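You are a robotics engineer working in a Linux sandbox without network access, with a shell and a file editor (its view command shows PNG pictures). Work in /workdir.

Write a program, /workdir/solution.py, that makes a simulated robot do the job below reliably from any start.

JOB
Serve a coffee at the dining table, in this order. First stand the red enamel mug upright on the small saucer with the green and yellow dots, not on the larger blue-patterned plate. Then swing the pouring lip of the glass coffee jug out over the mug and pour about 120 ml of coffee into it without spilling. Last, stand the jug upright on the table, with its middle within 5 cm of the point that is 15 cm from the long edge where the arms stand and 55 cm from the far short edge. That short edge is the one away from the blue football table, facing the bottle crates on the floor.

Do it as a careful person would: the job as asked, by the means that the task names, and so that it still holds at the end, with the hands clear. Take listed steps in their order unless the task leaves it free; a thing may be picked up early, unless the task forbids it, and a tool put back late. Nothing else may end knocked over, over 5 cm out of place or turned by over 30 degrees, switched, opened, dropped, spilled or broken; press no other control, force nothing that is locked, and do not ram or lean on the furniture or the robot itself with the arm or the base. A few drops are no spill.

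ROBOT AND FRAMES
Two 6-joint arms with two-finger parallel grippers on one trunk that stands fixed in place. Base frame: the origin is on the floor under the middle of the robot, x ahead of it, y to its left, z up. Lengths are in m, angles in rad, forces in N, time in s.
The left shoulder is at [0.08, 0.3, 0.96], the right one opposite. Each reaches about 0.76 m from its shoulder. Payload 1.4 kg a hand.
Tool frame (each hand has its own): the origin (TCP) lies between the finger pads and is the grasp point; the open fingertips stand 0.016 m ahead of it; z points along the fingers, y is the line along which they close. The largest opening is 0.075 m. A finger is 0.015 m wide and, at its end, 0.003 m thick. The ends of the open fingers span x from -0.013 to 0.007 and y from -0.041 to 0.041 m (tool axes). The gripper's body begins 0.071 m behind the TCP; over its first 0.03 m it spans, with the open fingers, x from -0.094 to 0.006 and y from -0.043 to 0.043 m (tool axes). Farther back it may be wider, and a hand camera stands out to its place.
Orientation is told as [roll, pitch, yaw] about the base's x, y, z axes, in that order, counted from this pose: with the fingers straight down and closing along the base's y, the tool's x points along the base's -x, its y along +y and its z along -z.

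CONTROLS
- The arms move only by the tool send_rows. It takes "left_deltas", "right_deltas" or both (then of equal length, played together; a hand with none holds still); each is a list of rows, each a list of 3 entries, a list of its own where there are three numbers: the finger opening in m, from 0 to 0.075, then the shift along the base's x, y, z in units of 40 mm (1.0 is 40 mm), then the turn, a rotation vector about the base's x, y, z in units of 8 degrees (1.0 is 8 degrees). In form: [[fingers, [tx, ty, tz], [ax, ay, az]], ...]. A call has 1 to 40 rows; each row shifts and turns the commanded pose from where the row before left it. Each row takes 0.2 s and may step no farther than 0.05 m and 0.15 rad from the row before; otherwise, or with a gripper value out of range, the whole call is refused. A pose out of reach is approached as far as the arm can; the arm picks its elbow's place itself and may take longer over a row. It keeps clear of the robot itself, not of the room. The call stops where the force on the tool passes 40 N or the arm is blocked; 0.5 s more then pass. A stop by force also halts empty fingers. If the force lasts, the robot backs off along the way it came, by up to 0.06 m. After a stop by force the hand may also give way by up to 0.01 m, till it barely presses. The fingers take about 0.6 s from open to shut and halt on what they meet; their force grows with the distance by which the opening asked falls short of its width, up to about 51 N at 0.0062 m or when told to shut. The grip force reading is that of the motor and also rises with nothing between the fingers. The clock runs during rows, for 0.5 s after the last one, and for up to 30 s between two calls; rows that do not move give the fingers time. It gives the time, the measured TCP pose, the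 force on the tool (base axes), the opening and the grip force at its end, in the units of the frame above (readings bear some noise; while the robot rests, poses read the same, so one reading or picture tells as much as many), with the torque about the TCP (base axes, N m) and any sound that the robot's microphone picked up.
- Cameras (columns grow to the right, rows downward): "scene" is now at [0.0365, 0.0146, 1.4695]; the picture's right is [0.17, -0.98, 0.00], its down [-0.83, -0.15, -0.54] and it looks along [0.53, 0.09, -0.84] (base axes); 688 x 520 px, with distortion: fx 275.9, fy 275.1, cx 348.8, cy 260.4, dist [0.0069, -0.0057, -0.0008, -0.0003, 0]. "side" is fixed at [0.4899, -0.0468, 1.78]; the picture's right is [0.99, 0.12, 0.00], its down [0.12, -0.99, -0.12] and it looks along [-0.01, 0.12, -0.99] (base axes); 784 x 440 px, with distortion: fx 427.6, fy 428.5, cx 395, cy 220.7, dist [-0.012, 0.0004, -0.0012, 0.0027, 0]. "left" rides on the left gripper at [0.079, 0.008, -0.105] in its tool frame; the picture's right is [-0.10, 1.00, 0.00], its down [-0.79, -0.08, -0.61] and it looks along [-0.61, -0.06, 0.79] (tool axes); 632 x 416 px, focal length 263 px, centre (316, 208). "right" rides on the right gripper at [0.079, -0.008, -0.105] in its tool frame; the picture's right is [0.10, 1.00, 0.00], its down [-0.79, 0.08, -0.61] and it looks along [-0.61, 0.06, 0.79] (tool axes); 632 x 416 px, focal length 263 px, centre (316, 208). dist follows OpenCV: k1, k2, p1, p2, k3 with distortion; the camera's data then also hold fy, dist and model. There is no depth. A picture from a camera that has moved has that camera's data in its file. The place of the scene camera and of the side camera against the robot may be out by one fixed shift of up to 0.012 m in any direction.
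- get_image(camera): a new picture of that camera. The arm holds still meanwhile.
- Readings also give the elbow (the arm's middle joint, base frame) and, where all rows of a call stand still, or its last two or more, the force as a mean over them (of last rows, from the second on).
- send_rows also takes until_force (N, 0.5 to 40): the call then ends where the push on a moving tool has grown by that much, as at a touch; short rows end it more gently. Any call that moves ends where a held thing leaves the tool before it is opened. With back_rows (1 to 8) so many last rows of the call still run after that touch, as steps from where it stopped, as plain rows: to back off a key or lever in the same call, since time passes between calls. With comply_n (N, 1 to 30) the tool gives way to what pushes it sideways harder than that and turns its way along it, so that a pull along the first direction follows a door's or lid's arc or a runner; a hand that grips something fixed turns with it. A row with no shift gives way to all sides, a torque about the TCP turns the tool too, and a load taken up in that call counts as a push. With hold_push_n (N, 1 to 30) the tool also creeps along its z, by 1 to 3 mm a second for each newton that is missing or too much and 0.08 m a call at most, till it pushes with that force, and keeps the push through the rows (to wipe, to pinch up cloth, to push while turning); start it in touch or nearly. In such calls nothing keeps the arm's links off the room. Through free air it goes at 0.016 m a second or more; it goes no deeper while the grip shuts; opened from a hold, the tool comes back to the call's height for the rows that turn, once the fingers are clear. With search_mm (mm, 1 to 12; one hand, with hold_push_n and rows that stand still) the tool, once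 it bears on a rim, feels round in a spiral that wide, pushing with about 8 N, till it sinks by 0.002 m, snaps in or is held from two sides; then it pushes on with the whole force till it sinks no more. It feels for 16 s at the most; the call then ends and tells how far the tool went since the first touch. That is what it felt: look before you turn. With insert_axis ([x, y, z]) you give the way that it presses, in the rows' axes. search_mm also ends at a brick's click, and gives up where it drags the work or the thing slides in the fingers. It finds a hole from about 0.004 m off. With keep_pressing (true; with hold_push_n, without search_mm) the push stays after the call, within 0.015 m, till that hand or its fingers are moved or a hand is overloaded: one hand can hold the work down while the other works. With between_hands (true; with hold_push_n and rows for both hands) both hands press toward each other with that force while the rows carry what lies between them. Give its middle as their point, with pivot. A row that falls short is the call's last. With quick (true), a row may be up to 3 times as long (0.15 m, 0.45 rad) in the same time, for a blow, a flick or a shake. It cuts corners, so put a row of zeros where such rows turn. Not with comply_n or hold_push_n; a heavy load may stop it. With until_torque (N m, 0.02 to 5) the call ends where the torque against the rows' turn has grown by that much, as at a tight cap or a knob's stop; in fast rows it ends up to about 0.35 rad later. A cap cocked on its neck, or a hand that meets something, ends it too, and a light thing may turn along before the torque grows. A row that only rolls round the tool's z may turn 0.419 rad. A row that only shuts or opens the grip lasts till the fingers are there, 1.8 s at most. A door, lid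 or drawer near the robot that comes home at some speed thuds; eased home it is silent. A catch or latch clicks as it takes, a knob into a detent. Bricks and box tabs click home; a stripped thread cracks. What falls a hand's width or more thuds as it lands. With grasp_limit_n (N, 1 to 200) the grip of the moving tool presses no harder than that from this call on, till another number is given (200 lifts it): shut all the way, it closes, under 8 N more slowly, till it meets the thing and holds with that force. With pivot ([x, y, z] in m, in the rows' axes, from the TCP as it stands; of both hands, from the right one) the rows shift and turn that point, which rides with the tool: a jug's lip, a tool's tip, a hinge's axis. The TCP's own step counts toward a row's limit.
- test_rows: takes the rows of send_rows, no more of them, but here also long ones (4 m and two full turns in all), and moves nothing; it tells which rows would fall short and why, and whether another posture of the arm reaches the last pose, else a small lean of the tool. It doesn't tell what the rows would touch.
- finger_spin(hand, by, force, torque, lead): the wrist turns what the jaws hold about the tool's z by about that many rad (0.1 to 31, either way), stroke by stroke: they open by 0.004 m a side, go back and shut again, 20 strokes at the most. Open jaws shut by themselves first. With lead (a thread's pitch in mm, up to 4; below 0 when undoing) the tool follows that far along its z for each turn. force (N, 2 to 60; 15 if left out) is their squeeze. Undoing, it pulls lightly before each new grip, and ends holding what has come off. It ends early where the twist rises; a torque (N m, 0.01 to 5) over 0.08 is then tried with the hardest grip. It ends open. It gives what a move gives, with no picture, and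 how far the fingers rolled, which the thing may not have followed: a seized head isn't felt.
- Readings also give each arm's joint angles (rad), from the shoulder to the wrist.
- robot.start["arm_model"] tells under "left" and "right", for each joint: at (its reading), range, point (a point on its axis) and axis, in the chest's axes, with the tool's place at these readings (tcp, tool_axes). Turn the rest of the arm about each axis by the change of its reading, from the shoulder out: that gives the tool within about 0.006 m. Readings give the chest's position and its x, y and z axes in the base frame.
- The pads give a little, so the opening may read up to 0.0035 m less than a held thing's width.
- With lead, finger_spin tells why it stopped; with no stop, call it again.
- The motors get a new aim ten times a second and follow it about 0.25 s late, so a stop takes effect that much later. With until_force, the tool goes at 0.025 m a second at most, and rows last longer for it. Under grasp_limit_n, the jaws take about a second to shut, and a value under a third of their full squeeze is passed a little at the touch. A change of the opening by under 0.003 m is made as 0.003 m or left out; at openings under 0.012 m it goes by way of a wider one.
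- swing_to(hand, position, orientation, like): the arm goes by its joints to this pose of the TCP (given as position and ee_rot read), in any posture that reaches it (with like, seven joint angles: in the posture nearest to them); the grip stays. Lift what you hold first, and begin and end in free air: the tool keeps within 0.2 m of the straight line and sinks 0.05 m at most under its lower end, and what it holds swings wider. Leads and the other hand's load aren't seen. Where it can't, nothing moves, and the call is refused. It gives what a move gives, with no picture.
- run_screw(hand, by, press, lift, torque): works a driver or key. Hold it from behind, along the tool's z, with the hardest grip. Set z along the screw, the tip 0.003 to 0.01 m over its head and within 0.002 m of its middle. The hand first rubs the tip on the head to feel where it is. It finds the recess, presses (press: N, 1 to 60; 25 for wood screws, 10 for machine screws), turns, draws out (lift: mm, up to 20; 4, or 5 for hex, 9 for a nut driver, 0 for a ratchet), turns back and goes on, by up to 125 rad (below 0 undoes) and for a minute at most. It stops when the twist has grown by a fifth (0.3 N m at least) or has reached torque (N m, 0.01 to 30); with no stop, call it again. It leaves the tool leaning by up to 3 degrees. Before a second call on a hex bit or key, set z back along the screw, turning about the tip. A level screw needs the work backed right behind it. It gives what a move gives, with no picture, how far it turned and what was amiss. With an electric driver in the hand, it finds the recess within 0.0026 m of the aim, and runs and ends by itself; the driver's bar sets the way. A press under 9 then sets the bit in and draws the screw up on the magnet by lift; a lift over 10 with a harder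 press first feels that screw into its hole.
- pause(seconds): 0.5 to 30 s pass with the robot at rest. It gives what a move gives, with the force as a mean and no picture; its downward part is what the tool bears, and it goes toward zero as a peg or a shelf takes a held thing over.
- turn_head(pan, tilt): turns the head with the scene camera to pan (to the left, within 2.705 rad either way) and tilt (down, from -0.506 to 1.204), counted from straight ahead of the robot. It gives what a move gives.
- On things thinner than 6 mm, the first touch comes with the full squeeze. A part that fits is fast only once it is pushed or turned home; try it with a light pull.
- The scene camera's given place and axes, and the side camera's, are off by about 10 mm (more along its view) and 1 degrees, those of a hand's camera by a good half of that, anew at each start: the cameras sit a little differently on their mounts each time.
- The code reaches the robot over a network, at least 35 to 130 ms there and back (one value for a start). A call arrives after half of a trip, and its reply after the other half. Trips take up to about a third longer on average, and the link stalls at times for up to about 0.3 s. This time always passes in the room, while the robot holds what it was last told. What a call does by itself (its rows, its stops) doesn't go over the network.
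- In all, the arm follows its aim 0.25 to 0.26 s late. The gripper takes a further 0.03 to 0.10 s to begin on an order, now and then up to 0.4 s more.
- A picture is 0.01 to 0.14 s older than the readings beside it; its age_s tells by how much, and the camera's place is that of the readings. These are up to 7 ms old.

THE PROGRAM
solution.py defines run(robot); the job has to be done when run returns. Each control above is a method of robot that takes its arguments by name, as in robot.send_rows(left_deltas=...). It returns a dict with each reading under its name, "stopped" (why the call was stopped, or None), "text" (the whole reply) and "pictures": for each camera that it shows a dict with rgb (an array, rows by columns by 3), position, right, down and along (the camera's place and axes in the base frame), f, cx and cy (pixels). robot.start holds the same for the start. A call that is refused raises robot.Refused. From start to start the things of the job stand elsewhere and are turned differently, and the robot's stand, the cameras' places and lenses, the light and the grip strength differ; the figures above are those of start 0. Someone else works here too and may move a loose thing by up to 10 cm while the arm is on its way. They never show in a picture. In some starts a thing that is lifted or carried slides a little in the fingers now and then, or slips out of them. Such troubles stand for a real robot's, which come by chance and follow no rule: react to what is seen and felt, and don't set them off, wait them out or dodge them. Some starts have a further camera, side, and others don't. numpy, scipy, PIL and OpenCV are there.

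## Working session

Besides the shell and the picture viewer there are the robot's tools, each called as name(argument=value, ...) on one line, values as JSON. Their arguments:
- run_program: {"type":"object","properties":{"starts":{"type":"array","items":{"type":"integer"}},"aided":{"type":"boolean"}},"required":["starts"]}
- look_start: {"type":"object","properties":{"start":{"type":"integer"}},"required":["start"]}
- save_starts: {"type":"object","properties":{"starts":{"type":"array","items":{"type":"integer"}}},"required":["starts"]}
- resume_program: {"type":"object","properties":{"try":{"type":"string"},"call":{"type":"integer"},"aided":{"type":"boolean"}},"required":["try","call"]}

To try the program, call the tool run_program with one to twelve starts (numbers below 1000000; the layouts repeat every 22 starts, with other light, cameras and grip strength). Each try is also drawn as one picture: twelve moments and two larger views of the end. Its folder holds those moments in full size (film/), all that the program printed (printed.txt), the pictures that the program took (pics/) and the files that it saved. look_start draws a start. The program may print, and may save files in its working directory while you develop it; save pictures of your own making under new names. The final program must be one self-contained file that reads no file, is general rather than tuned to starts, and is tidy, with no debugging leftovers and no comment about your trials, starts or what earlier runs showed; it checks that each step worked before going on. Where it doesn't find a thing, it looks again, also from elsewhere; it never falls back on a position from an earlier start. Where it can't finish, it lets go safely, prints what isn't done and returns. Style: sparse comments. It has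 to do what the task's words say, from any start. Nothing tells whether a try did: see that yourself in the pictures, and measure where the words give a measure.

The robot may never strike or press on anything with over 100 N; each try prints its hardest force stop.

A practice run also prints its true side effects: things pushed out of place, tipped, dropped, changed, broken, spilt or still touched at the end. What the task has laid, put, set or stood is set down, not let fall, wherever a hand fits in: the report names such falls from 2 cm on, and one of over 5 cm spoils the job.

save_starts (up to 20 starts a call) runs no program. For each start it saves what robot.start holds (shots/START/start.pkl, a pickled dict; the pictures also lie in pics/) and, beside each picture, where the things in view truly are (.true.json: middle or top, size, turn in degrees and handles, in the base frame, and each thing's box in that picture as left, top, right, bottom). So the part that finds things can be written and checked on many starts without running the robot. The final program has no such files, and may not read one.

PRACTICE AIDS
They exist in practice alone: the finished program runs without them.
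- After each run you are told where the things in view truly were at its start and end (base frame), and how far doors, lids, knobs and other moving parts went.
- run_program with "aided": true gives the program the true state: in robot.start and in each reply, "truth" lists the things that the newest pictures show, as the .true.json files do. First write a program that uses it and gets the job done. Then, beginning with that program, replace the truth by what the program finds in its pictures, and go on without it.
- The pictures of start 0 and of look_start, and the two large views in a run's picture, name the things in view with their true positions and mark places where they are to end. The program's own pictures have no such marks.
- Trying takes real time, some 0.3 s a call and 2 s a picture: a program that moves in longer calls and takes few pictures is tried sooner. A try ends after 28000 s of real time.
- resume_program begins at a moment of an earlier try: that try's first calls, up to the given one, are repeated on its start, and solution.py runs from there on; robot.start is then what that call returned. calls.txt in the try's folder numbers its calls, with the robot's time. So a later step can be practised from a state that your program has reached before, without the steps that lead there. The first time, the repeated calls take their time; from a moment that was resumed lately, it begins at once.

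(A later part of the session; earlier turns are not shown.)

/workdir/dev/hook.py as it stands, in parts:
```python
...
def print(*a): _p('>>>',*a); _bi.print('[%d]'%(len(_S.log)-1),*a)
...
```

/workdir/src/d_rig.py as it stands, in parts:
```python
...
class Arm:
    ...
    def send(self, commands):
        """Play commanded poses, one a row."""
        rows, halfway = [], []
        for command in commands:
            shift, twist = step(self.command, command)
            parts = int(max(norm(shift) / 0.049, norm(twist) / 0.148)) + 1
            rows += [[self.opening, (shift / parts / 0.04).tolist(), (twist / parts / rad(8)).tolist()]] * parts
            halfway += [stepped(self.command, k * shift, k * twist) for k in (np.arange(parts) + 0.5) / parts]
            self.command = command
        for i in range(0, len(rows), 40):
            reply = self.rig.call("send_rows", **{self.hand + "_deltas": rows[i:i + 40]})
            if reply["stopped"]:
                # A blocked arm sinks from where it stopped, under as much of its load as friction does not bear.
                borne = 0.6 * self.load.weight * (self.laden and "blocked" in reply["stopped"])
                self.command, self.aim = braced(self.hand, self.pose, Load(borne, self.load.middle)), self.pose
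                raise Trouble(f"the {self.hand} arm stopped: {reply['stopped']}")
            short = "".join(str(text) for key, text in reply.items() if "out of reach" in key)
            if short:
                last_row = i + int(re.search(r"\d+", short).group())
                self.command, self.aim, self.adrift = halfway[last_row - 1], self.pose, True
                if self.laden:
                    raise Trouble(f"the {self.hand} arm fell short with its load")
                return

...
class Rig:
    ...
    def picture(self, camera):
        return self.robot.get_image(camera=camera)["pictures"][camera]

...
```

resume_program(try="105_start222", call=74, aided=true)

```text
start 222: the program ran to its end; ended at 268 s after 42 calls; force stops 0; side effects: none; picture: runs/113_start222/film.png
truly, at the start (base frame, m): enamel mug middle [0.516, 0.253, 0.799], turned -177.0 degrees; painted saucer middle [0.576, -0.089, 0.772], turned -133.0 degrees; coffee jug middle [0.666, -0.274, 0.812], turned -89.0 degrees; dining table top [0.85, -0.15, 0.76], turned 0.0 degrees; four-six domino middle [0.573, -0.525, 0.765], turned 146.0 degrees; blue-rimmed glass middle [0.675, 0.47, 0.818], turned 10.0 degrees; six-six domino middle [0.652, -0.514, 0.765], turned -169.0 degrees; blank-one domino middle [0.578, -0.606, 0.765], turned -111.0 degrees; one-three domino middle [0.66, -0.598, 0.765], turned 95.0 degrees
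truly, at the end (base frame, m): enamel mug middle [0.559, -0.095, 0.807], turned -178.0 degrees; painted saucer middle [0.576, -0.089, 0.772], turned -133.0 degrees; coffee jug middle [0.587, -0.328, 0.812], turned 20.0 degrees; dining table top [0.85, -0.15, 0.76], turned 0.0 degrees; four-six domino middle [0.573, -0.525, 0.765], turned 146.0 degrees; blank-one domino middle [0.578, -0.606, 0.765], turned -111.0 degrees
[80] test
[118] END cpu 43 ml [0, 75] 121
```

resume_program(try="105_start222", call=75, aided=true)

```text
start 222: the program ran to its end; ended at 272 s after 44 calls; force stops 0; side effects: none; picture: runs/114_start222/film.png
truly, at the start (base frame, m): enamel mug middle [0.516, 0.253, 0.799], turned -177.0 degrees; painted saucer middle [0.576, -0.089, 0.772], turned -133.0 degrees; coffee jug middle [0.666, -0.274, 0.812], turned -89.0 degrees; dining table top [0.85, -0.15, 0.76], turned 0.0 degrees; four-six domino middle [0.573, -0.525, 0.765], turned 146.0 degrees; blue-rimmed glass middle [0.675, 0.47, 0.818], turned 10.0 degrees; six-six domino middle [0.652, -0.514, 0.765], turned -169.0 degrees; blank-one domino middle [0.578, -0.606, 0.765], turned -111.0 degrees; one-three domino middle [0.66, -0.598, 0.765], turned 95.0 degrees
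truly, at the end (base frame, m): enamel mug middle [0.559, -0.095, 0.807], turned -178.0 degrees; painted saucer middle [0.576, -0.089, 0.772], turned -133.0 degrees; coffee jug middle [0.587, -0.323, 0.812], turned 25.0 degrees; dining table top [0.85, -0.15, 0.76], turned 0.0 degrees; four-six domino middle [0.573, -0.525, 0.765], turned 146.0 degrees; blank-one domino middle [0.578, -0.606, 0.765], turned -111.0 degrees
[80] test
[120] END cpu 42 ml [0, 81] 125
```

```bash
cd /workdir && sed -n '/\[76 /,$p' runs/114_start222/trace.txt | cut -c1-170 | head -12; ./mk; cp -r src old/src13; awk 'length>120' solution.py; grep -c Spy solution.py
```

```text
[76 124s] carried right w 0.0148 err [ 3 -1  6] [ 1. -2. -0.] gap 61 F [0.1, -0.7, -9.4]
[80 174s] carried right w 0.0519 err [ 2 -1  3] [-1. -2.  1.] gap 4 F [5.0, 1.2, -5.8]
[80 174s] >>> test
[81 179s] REGAIN right False [ 3 -1 10] [-3.  0. -1.]
[82 179s] survey mug(0.596 -0.084 0.768 y180 t0) saucer(0.590 -0.078 0.760 y0 t0) jug(0.666 -0.404 0.760 y0 t0) goal [ 0.596 -0.308] depth 39.6
[82 179s] plan right cost 7.1 az 54 dip 7
[84 187s]   see jug q0.51 [-21  -3  11] y-2 t7.0
[88 193s]   see jug q0.59 [ 0 -5  6] y0 t7.4
[92 197s]   see jug q0.55 [-2  0  2] y0 t9.1
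[95 200s]   see jug q0.53 [0 2 1] y1 t9.3
[97 202s]   see jug q0.50 [-1 -1  0] y1 t9.9
[97 202s] took jug right w 0.0148 off [3 3 1] [-0. -0. -2.] offset [-24  -9  20]
0
```

run_program(starts=[228,229,230,231,232,233,234,235,236,237,238,239])

```text
start 228: the program ran to its end; ended at 289 s after 138 calls; force stops 0; side effects: spilled 9 ml or g; something was spilt; picture: runs/115_start228/film.png
truly, at the start (base frame, m): enamel mug middle [0.587, 0.212, 0.799], turned -11.0 degrees; painted saucer middle [0.563, -0.061, 0.772], turned -148.0 degrees; coffee jug middle [0.612, -0.357, 0.812], turned -116.0 degrees; dining table top [0.9, -0.15, 0.76], turned 0.0 degrees; four-six domino middle [0.623, -0.525, 0.765], turned 146.0 degrees; blue-rimmed glass middle [0.725, 0.47, 0.818], turned 10.0 degrees; six-six domino middle [0.702, -0.514, 0.765], turned -169.0 degrees; blank-one domino middle [0.628, -0.606, 0.765], turned -111.0 degrees; one-three domino middle [0.71, -0.598, 0.765], turned 95.0 degrees
truly, at the end (base frame, m): enamel mug middle [0.578, -0.075, 0.807], turned -22.0 degrees; painted saucer middle [0.563, -0.061, 0.772], turned -148.0 degrees; coffee jug middle [0.628, -0.328, 0.812], turned -72.0 degrees; dining table top [0.9, -0.15, 0.76], turned 0.0 degrees
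the load has slipped in the right hand

start 229: the program ran to its end; ended at 320 s after 157 calls; force stops 0; side effects: none; picture: runs/115_start229/film.png
truly, at the start (base frame, m): enamel mug middle [0.576, 0.41, 0.799], turned 51.0 degrees; painted saucer middle [0.564, 0.112, 0.772], turned 138.0 degrees; coffee jug middle [0.668, -0.151, 0.812], turned 46.0 degrees; dining table top [0.9, 0.05, 0.76], turned 0.0 degrees; four-six domino middle [0.623, -0.325, 0.765], turned 146.0 degrees; blank-one domino middle [0.628, -0.406, 0.765], turned -111.0 degrees; one-two domino middle [0.636, -0.486, 0.765], turned 72.0 degrees; six-six domino middle [0.702, -0.314, 0.765], turned -169.0 degrees; one-three domino middle [0.71, -0.398, 0.765], turned 95.0 degrees; two-six domino middle [0.625, -0.568, 0.765], turned 58.0 degrees; two-five domino middle [0.713, -0.483, 0.765], turned 116.0 degrees; blank-two domino middle [0.785, -0.318, 0.765], turned 143.0 degrees; three-four domino middle [0.786, -0.4, 0.765], turned 100.0 degrees; two-two domino middle [0.716, -0.577, 0.765], turned -17.0 degrees; blank-three domino middle [0.785, -0.477, 0.765], turned 155.0 degrees
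truly, at the end (base frame, m): enamel mug middle [0.578, 0.111, 0.807], turned 15.0 degrees; painted saucer middle [0.564, 0.112, 0.772], turned 138.0 degrees; coffee jug middle [0.614, -0.107, 0.812], turned -148.0 degrees; dining table top [0.9, 0.05, 0.76], turned 0.0 degrees
the right arm stopped: stopped in row 12 (right hand): the held thing left the tool; the commanded pose is now the measured one

start 230: the program ran to its end; ended at 194 s after 103 calls; force stops 0; side effects: none; picture: runs/115_start230/film.png
truly, at the start (base frame, m): enamel mug middle [0.643, 0.286, 0.799], turned -29.0 degrees; painted saucer middle [0.544, 0.082, 0.772], turned 98.0 degrees; coffee jug middle [0.593, -0.212, 0.812], turned 74.0 degrees; four-six domino middle [0.623, -0.525, 0.765], turned 146.0 degrees; blue-rimmed glass middle [0.725, 0.47, 0.818], turned 10.0 degrees; six-six domino middle [0.702, -0.514, 0.765], turned -169.0 degrees; blank-one domino middle [0.628, -0.606, 0.765], turned -111.0 degrees; one-three domino middle [0.71, -0.598, 0.765], turned 95.0 degrees
truly, at the end (base frame, m): enamel mug middle [0.557, 0.078, 0.807], turned -8.0 degrees; painted saucer middle [0.544, 0.082, 0.772], turned 98.0 degrees; coffee jug middle [0.625, -0.326, 0.812], turned 15.0 degrees
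the right arm stopped: stopped in row 17 (right hand): the held thing left the tool; the commanded pose is now the measured one

start 231: the program ran to its end; ended at 254 s after 130 calls; force stops 0; side effects: none; picture: runs/115_start231/film.png
truly, at the start (base frame, m): enamel mug middle [0.478, 0.275, 0.799], turned -18.0 degrees; painted saucer middle [0.426, 0.092, 0.772], turned -125.0 degrees; coffee jug middle [0.622, -0.169, 0.812], turned 140.0 degrees; dining table top [0.742, 0.177, 0.76], turned 45.0 degrees; green chilli sauce bottle middle [0.558, 0.361, 0.837], turned -45.0 degrees; citronella candle middle [0.424, 0.495, 0.802], turned 45.0 degrees; blue-rimmed glass middle [0.18, 0.491, 0.818], turned 55.0 degrees; palm basket middle [0.721, 0.199, 0.796], turned 45.0 degrees; tostada middle [0.721, 0.198, 0.783], turned -135.0 degrees; tostada middle [0.72, 0.198, 0.779], turned 45.0 degrees; tostada middle [0.721, 0.199, 0.775], turned 81.0 degrees; tostada middle [0.72, 0.199, 0.771], turned -99.0 degrees; tostada middle [0.721, 0.199, 0.767], turned -171.0 degrees; painted plate middle [0.622, 0.651, 0.772], turned 120.0 degrees; four-six domino middle [0.812, -0.284, 0.765], turned -169.0 degrees; blue-rimmed glass middle [0.428, 0.739, 0.818], turned -136.0 degrees
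truly, at the end (base frame, m): enamel mug middle [0.438, 0.093, 0.807], turned 22.0 degrees; painted saucer middle [0.426, 0.092, 0.772], turned -125.0 degrees; coffee jug middle [0.675, -0.142, 0.812], turned -31.0 degrees; dining table top [0.742, 0.177, 0.76], turned 45.0 degrees; blue-rimmed glass middle [0.18, 0.491, 0.818], turned 55.0 degrees; citronella candle middle [0.424, 0.495, 0.802], turned 45.0 degrees; blue-rimmed glass middle [0.428, 0.739, 0.818], turned -136.0 degrees; green chilli sauce bottle middle [0.558, 0.361, 0.837], turned -45.0 degrees
the mug is not where it was expected
the grip on the jug is not sound

start 232: the program ran to its end; ended at 228 s after 120 calls; force stops 0; side effects: none; picture: runs/115_start232/film.png
truly, at the start (base frame, m): enamel mug middle [0.588, 0.334, 0.799], turned -110.0 degrees; painted saucer middle [0.555, 0.06, 0.772], turned -23.0 degrees; coffee jug middle [0.689, -0.202, 0.812], turned -91.0 degrees; dining table top [0.85, -0.15, 0.76], turned 0.0 degrees; four-six domino middle [0.573, -0.525, 0.765], turned 146.0 degrees; six-six domino middle [0.652, -0.514, 0.765], turned -169.0 degrees; blue-rimmed glass middle [0.675, 0.47, 0.818], turned 10.0 degrees; blank-one domino middle [0.578, -0.606, 0.765], turned -111.0 degrees; one-three domino middle [0.66, -0.598, 0.765], turned 95.0 degrees; blank-two domino middle [0.735, -0.518, 0.765], turned 143.0 degrees; one-two domino middle [0.586, -0.686, 0.765], turned 72.0 degrees
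truly, at the end (base frame, m): enamel mug middle [0.531, 0.058, 0.807], turned -172.0 degrees; painted saucer middle [0.555, 0.06, 0.772], turned -23.0 degrees; coffee jug middle [0.573, -0.327, 0.812], turned 17.0 degrees; dining table top [0.85, -0.15, 0.76], turned 0.0 degrees; four-six domino middle [0.573, -0.525, 0.765], turned 146.0 degrees; blank-one domino middle [0.578, -0.606, 0.765], turned -111.0 degrees
the jug is not where it was expected

start 233: the program ran to its end; ended at 207 s after 101 calls; force stops 0; side effects: none; picture: runs/115_start233/film.png
truly, at the start (base frame, m): enamel mug middle [0.509, 0.337, 0.799], turned 127.0 degrees; painted saucer middle [0.53, -0.01, 0.772], turned -85.0 degrees; coffee jug middle [0.525, -0.331, 0.812], turned 30.0 degrees; dining table top [0.85, -0.2, 0.76], turned 0.0 degrees; four-six domino middle [0.573, -0.575, 0.765], turned 146.0 degrees; blue-rimmed glass middle [0.675, 0.42, 0.818], turned 10.0 degrees; six-six domino middle [0.652, -0.564, 0.765], turned -169.0 degrees; blank-one domino middle [0.578, -0.656, 0.765], turned -111.0 degrees; blank-two domino middle [0.735, -0.568, 0.765], turned 143.0 degrees
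truly, at the end (base frame, m): enamel mug middle [0.511, -0.018, 0.807], turned 175.0 degrees; painted saucer middle [0.53, -0.01, 0.772], turned -85.0 degrees; coffee jug middle [0.579, -0.37, 0.812], turned -78.0 degrees; dining table top [0.85, -0.2, 0.76], turned 0.0 degrees; four-six domino middle [0.573, -0.575, 0.765], turned 146.0 degrees

start 234: the program ran to its end; ended at 244 s after 125 calls; force stops 0; side effects: none; picture: runs/115_start234/film.png
truly, at the start (base frame, m): enamel mug middle [0.662, 0.3, 0.799], turned -28.0 degrees; painted saucer middle [0.54, 0.077, 0.772], turned -91.0 degrees; coffee jug middle [0.672, -0.138, 0.812], turned -86.0 degrees; dining table top [0.9, 0.05, 0.76], turned 0.0 degrees; four-six domino middle [0.623, -0.325, 0.765], turned 146.0 degrees; blank-one domino middle [0.628, -0.406, 0.765], turned -111.0 degrees; one-two domino middle [0.636, -0.486, 0.765], turned 72.0 degrees; six-six domino middle [0.702, -0.314, 0.765], turned -169.0 degrees; one-three domino middle [0.71, -0.398, 0.765], turned 95.0 degrees; two-six domino middle [0.625, -0.568, 0.765], turned 58.0 degrees; two-five domino middle [0.713, -0.483, 0.765], turned 116.0 degrees; blank-two domino middle [0.785, -0.318, 0.765], turned 143.0 degrees; three-four domino middle [0.786, -0.4, 0.765], turned 100.0 degrees; two-two domino middle [0.716, -0.577, 0.765], turned -17.0 degrees; blank-three domino middle [0.785, -0.477, 0.765], turned 155.0 degrees
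truly, at the end (base frame, m): enamel mug middle [0.548, 0.065, 0.807], turned -25.0 degrees; painted saucer middle [0.54, 0.077, 0.772], turned -91.0 degrees; coffee jug middle [0.649, -0.13, 0.812], turned 20.0 degrees; dining table top [0.9, 0.05, 0.76], turned 0.0 degrees
the mug has been moved

start 235: the program ran to its end; ended at 198 s after 99 calls; force stops 0; side effects: none; picture: runs/115_start235/film.png
truly, at the start (base frame, m): enamel mug middle [0.561, 0.198, 0.799], turned 27.0 degrees; painted saucer middle [0.552, 0.021, 0.772], turned -105.0 degrees; coffee jug middle [0.617, -0.304, 0.812], turned -105.0 degrees; four-six domino middle [0.623, -0.525, 0.765], turned 146.0 degrees; blue-rimmed glass middle [0.725, 0.47, 0.818], turned 10.0 degrees; six-six domino middle [0.702, -0.514, 0.765], turned -169.0 degrees; blank-one domino middle [0.628, -0.606, 0.765], turned -111.0 degrees; green chilli sauce bottle middle [0.784, 0.18, 0.837], turned -90.0 degrees; one-three domino middle [0.71, -0.598, 0.765], turned 95.0 degrees
truly, at the end (base frame, m): enamel mug middle [0.564, 0.022, 0.807], turned 16.0 degrees; painted saucer middle [0.552, 0.021, 0.772], turned -105.0 degrees; coffee jug middle [0.62, -0.322, 0.812], turned -69.0 degrees

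start 236: the program ran to its end; ended at 203 s after 102 calls; force stops 0; side effects: none; picture: runs/115_start236/film.png
truly, at the start (base frame, m): enamel mug middle [0.551, 0.201, 0.799], turned 127.0 degrees; painted saucer middle [0.559, -0.03, 0.772], turned 180.0 degrees; coffee jug middle [0.592, -0.32, 0.812], turned -178.0 degrees; dining table top [0.9, -0.15, 0.76], turned 0.0 degrees; four-six domino middle [0.623, -0.525, 0.765], turned 146.0 degrees; blue-rimmed glass middle [0.725, 0.47, 0.818], turned 10.0 degrees; six-six domino middle [0.702, -0.514, 0.765], turned -169.0 degrees; blank-one domino middle [0.628, -0.606, 0.765], turned -111.0 degrees; one-three domino middle [0.71, -0.598, 0.765], turned 95.0 degrees
truly, at the end (base frame, m): enamel mug middle [0.533, -0.037, 0.807], turned 175.0 degrees; painted saucer middle [0.559, -0.03, 0.772], turned 180.0 degrees; coffee jug middle [0.601, -0.316, 0.812], turned -79.0 degrees; dining table top [0.9, -0.15, 0.76], turned 0.0 degrees

start 237: the program ran to its end; ended at 194 s after 102 calls; force stops 0; side effects: none; picture: runs/115_start237/film.png
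truly, at the start (base frame, m): enamel mug middle [0.6, 0.158, 0.799], turned -132.0 degrees; painted saucer middle [0.527, -0.032, 0.772], turned -119.0 degrees; coffee jug middle [0.501, -0.272, 0.812], turned 103.0 degrees; dining table top [0.85, -0.2, 0.76], turned 0.0 degrees; blue-rimmed glass middle [0.675, 0.42, 0.818], turned 10.0 degrees; four-six domino middle [0.573, -0.575, 0.765], turned 146.0 degrees; six-six domino middle [0.652, -0.564, 0.765], turned -169.0 degrees; green chilli sauce bottle middle [0.747, 0.13, 0.837], turned -90.0 degrees; palm basket middle [0.747, -0.1, 0.796], turned 0.0 degrees; tostada middle [0.747, -0.1, 0.783], turned 180.0 degrees; tostada middle [0.747, -0.1, 0.779], turned 0.0 degrees; tostada middle [0.747, -0.1, 0.771], turned -144.0 degrees; blank-one domino middle [0.578, -0.656, 0.765], turned -111.0 degrees; blank-two domino middle [0.735, -0.568, 0.765], turned 143.0 degrees
truly, at the end (base frame, m): enamel mug middle [0.508, -0.04, 0.807], turned -166.0 degrees; painted saucer middle [0.527, -0.032, 0.772], turned -119.0 degrees; coffee jug middle [0.589, -0.375, 0.812], turned 8.0 degrees; dining table top [0.85, -0.2, 0.76], turned 0.0 degrees; four-six domino middle [0.573, -0.575, 0.765], turned 146.0 degrees

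start 238: the program ran to its end; ended at 319 s after 150 calls; force stops 0; side effects: none; picture: runs/115_start238/film.png
truly, at the start (base frame, m): enamel mug middle [0.639, 0.245, 0.799], turned -7.0 degrees; painted saucer middle [0.532, -0.026, 0.772], turned -122.0 degrees; coffee jug middle [0.517, -0.297, 0.812], turned -99.0 degrees; four-six domino middle [0.573, -0.525, 0.765], turned 146.0 degrees; blue-rimmed glass middle [0.675, 0.47, 0.818], turned 10.0 degrees; six-six domino middle [0.652, -0.514, 0.765], turned -169.0 degrees; blank-one domino middle [0.578, -0.606, 0.765], turned -111.0 degrees; one-three domino middle [0.66, -0.598, 0.765], turned 95.0 degrees; blank-two domino middle [0.735, -0.518, 0.765], turned 143.0 degrees; green chilli sauce bottle middle [0.791, 0.18, 0.837], turned -90.0 degrees; one-two domino middle [0.586, -0.686, 0.765], turned 72.0 degrees
truly, at the end (base frame, m): enamel mug middle [0.546, -0.032, 0.807], turned -8.0 degrees; painted saucer middle [0.532, -0.026, 0.772], turned -122.0 degrees; coffee jug middle [0.588, -0.325, 0.812], turned 8.0 degrees; four-six domino middle [0.573, -0.525, 0.765], turned 146.0 degrees; blank-one domino middle [0.578, -0.606, 0.765], turned -111.0 degrees
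the load has slipped in the right hand
the load has slipped in the right hand

start 239: the program ran to its end; ended at 161 s after 80 calls; force stops 0; side effects: none; picture: runs/115_start239/film.png
truly, at the start (base frame, m): enamel mug middle [0.585, 0.147, 0.799], turned -97.0 degrees; painted saucer middle [0.459, -0.161, 0.772], turned -123.0 degrees; coffee jug middle [0.57, -0.466, 0.812], turned -3.0 degrees; dining table top [0.8, -0.35, 0.76], turned 0.0 degrees; blue-rimmed glass middle [0.625, 0.27, 0.818], turned 10.0 degrees; palm basket middle [0.8, -0.195, 0.796], turned 0.0 degrees; tostada middle [0.8, -0.195, 0.783], turned -180.0 degrees
truly, at the end (base frame, m): enamel mug middle [0.436, -0.167, 0.807], turned -176.0 degrees; painted saucer middle [0.459, -0.161, 0.772], turned -123.0 degrees; coffee jug middle [0.528, -0.534, 0.812], turned -19.0 degrees; dining table top [0.8, -0.35, 0.76], turned 0.0 degrees; four-six domino middle [0.523, -0.725, 0.765], turned 146.0 degrees
```

```bash
cd /workdir && python dev/level.py 115; cat runs/115_start228/calls.txt | tr '\n' ';' | sed 's/send_rows/R/g; s/get_image/I/g; s/ s / /g'; ls runs/115_start228/pics | tr '\n' ' '
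```

```text
115_start228 160_left.png q 0.75 ml 122
115_start229 179_right.png q 0.73 ml 116
115_start230 117_left.png q 0.73 ml 115
115_start231 148_left.png q 0.70 ml 123
115_start232 136_left.png q 0.75 ml 116
115_start233 115_left.png q 0.71 ml 122
115_start234 144_left.png q 0.72 ml 114
115_start235 113_left.png q 0.76 ml 121
115_start236 117_left.png q 0.73 ml 126
115_start237 115_left.png q 0.74 ml 119
115_start238 171_left.png q 0.77 ml 128
115_start239 090_left.png q 0.70 ml 122
1 0.1 I;2 1.3 R;3 1.4 I;4 4.3 R;5 4.4 I;6 5.0 I;7 6.2 R;8 6.3 I;9 9.2 R;10 9.3 I;11 11.0 turn_head;12 11.1 I;13 12.1 I;14 18.7 R;15 18.8 I;16 21.6 R;17 22.6 R;18 22.7 I;19 24.5 R;20 25.5 R;21 25.6 I;22 27.0 R;23 28.1 R;24 29.1 R;25 29.2 I;26 31.2 R;27 31.3 I;28 36.5 R;29 39.7 R;30 45.3 R;31 45.4 I;32 48.6 R;33 48.7 I;34 50.2 R;35 51.4 R;36 53.0 R;37 55.2 R;38 60.1 R;39 65.6 R;40 65.7 I;41 74.0 R;42 74.1 I;43 77.7 R;44 78.7 R;45 79.7 R;46 79.8 I;47 82.0 R;48 83.2 R;49 84.2 R;50 84.3 I;51 86.4 R;52 86.5 I;53 88.5 R;54 88.7 I;55 94.7 R;56 96.4 R;57 98.6 R;58 102.2 R;59 102.3 I;60 110.6 R;61 110.7 I;62 113.8 R;63 114.8 R;64 116.0 R;65 116.1 I;66 118.1 R;67 119.1 R;68 120.2 R;69 120.3 I;70 122.0 R;71 123.0 R;72 124.0 R;73 124.1 I;74 126.1 R;75 126.2 I;76 133.5 R;77 139.9 R;78 146.3 R;79 152.8 R;80 154.4 R;81 156.6 R;82 162.7 R;83 162.8 I;84 171.0 R;85 171.1 I;86 174.5 R;87 175.5 R;88 176.5 R;89 176.6 I;90 178.7 R;91 179.7 R;92 180.7 R;93 180.8 I;94 182.5 R;95 183.5 R;96 184.5 R;97 184.6 I;98 186.8 R;99 186.9 I;100 193.2 R;101 194.9 R;102 197.1 R;103 201.0 R;104 201.1 I;105 210.4 R;106 210.5 I;107 213.4 R;108 214.4 R;109 215.4 R;110 215.5 I;111 217.3 R;112 218.4 R;113 218.5 I;114 219.9 R;115 220.0 I;116 222.1 R;117 222.2 I;118 228.8 R;119 235.2 R;120 238.6 R;121 238.7 I;122 243.8 R;123 243.9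 I;124 249.7 R;125 249.8 I;126 252.9 R;127 253.0 I;128 255.1 R;129 255.2 I;130 260.8 R;131 260.9 I;132 266.9 R;133 273.0 R;134 279.4 R;135 281.0 R;136 283.2 R;137 288.9 R;138 289.0 I;000_left.json 000_left.png 000_right.json 000_right.png 000_scene.json 000_scene.png 000_side.json 000_side.png 001_left.json 001_left.png 003_left.json 003_left.png 005_left.json 005_left.png 006_right.json 006_right.png 009_right.json 009_right.png 011_right.json 011_right.png 014_scene.json 014_scene.png 015_scene.json 015_scene.png 018_left.json 018_left.png 021_left.json 021_left.png 025_left.json 025_left.png 029_left.json 029_left.png 032_left.json 032_left.png 038_right.json 038_right.png 040_right.json 040_right.png 050_scene.json 050_scene.png 053_right.json 053_right.png 058_right.json 058_right.png 062_right.json 062_right.png 065_right.json 065_right.png 067_right.json 067_right.png 074_scene.json 074_scene.png 077_right.json 077_right.png 081_right.json 081_right.png 086_right.json 086_right.png 090_right.json 090_right.png 093_right.json 093_right.png 105_scene.json 105_scene.png 107_right.json 107_right.png 112_right.json 112_right.png 116_right.json 116_right.png 121_right.json 121_right.png 123_right.json 123_right.png 129_scene.json 129_scene.png 131_right.json 131_right.png 136_right.json 136_right.png 139_right.json 139_right.png 141_right.json 141_right.png 143_right.json 143_right.png 148_left.json 148_left.png 151_left.json 151_left.png 153_left.json 153_left.png 155_left.json 155_left.png 157_left.json 157_left.png 160_left.json 160_left.png 168_scene.json 168_scene.png 
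```

View /workdir/runs/115_start228/film.png

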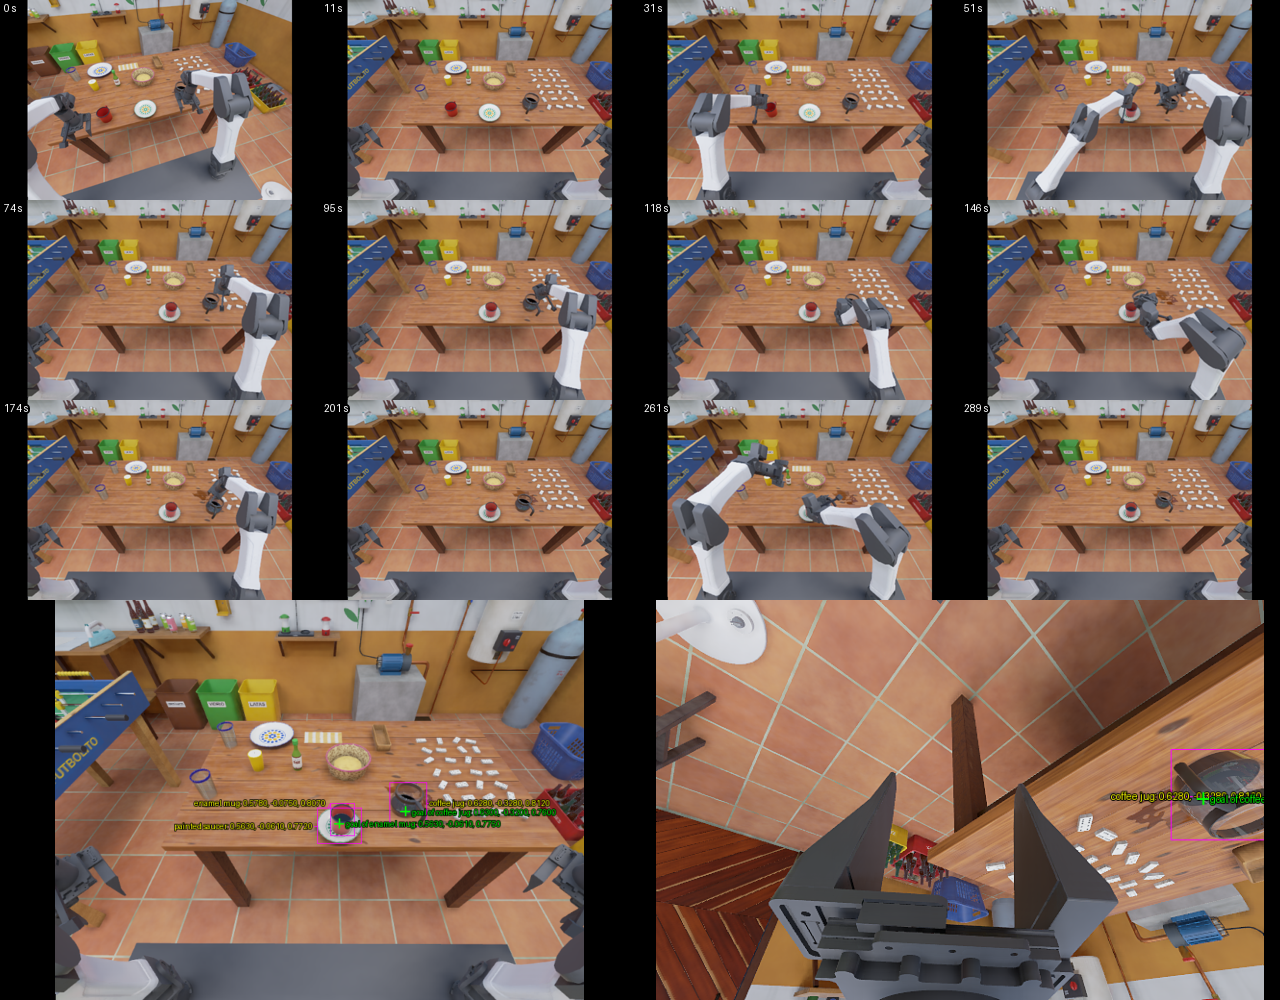

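```bash
cd /workdir && cat > solution.py <<'E'
def show(r):
    print(r['time'],r['right_position'],r['right_ee_rot'],r['right_joint angles'],r['right_width'],r['right_contact_force'],r['stopped'],[ (k,r[k]) for k in r if 'reach' in k or 'sound' in k])
    for t in r.get('truth',[]):
        if 'jug' in t['name']: print('   ',t['centre'],t['tilt'],t['yaw'],t['foot_top_z'])
def run(robot):
    s=robot.start
    show(s)
    for c in ('right','scene'): r=robot.get_image(camera=c)
E
```

```text
(no output)
```

resume_program(try="115_start228", call=76, aided=true)

```text
start 228: the program ran to its end; ended at 134 s after 2 calls; force stops 0; side effects: spilled 9 ml or g; coffee maker jug is still touched; something was spilt; picture: runs/116_start228/film.png
truly, at the start (base frame, m): enamel mug middle [0.587, 0.212, 0.799], turned -11.0 degrees; painted saucer middle [0.563, -0.061, 0.772], turned -148.0 degrees; coffee jug middle [0.612, -0.357, 0.812], turned -116.0 degrees; dining table top [0.9, -0.15, 0.76], turned 0.0 degrees; four-six domino middle [0.623, -0.525, 0.765], turned 146.0 degrees; blue-rimmed glass middle [0.725, 0.47, 0.818], turned 10.0 degrees; six-six domino middle [0.702, -0.514, 0.765], turned -169.0 degrees; blank-one domino middle [0.628, -0.606, 0.765], turned -111.0 degrees; one-three domino middle [0.71, -0.598, 0.765], turned 95.0 degrees
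truly, at the end (base frame, m): enamel mug middle [0.578, -0.075, 0.807], turned -22.0 degrees; painted saucer middle [0.563, -0.061, 0.772], turned -148.0 degrees; coffee jug middle [0.526, -0.146, 0.95], turned -51.0 degrees; dining table top [0.9, -0.15, 0.76], turned 0.0 degrees; four-six domino middle [0.623, -0.525, 0.765], turned 146.0 degrees
133.5 [0.5175, -0.1775, 0.9989] [-1.541, -0.288, 1.391] [0.569, 0.367, 0.0, 2.283, -1.04, 2.311, -1.258] 0.0284 [2.5, 1.1, -8.8] None []
    [0.526, -0.146, 0.949] 32 -51.0 [0.854, 1.045]
```

```bash
cd /workdir && ./mk; cmp solution.py runs/115_start228/solution.py && echo same; ls runs/116_start228/pics runs/116_start228/film | tr '\n' ' '; cat dev/pics.py; python dev/pics.py runs/115_start228 77 90 93 105
```

```text
same
runs/116_start228/film: 00_0s.png 01_11s.png 02_25s.png 03_36s.png 04_51s.png 05_66s.png 06_74s.png 07_86s.png 08_102s.png 09_118s.png 10_133s.png 11_134s.png  runs/116_start228/pics: 097_right.json 097_right.png 098_scene.json 098_scene.png # pics.py run n1 n2 ...: montage of a try's own pictures
import sys,glob
from PIL import Image, ImageDraw
fs=[glob.glob('%s/pics/%03d_*.png'%(sys.argv[1],int(n)))[0] for n in sys.argv[2:]]
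cols=2 if len(fs) in(2,4) else 3 if len(fs)<10 else 4; w=1500//cols if cols>2 else 690; h=int(w*0.757)
M=Image.new('RGB',(w*cols,h*((len(fs)+cols-1)//cols)))
for i,f in enumerate(fs):
    im=Image.open(f).convert('RGB')
    if 'scene' not in f: im=im.rotate(180)
    im=im.resize((w,int(im.height*w/im.width)),Image.BICUBIC); ImageDraw.Draw(im).text((3,3),f.split('/')[-1],fill=(255,255,0)); M.paste(im,(w*(i%cols),h*(i//cols)))
M.save('v/a.png')
```

```bash
cd /workdir && cmp solution.py runs/115_start228/solution.py && echo "solution.py is the build that was tried" && grep -n "open(\|pickle\|Spy\|truth" solution.py; wc -l solution.py; python dev/pics.py runs/116_start228 97 98
```

```text
solution.py is the build that was tried
1662 solution.py
```

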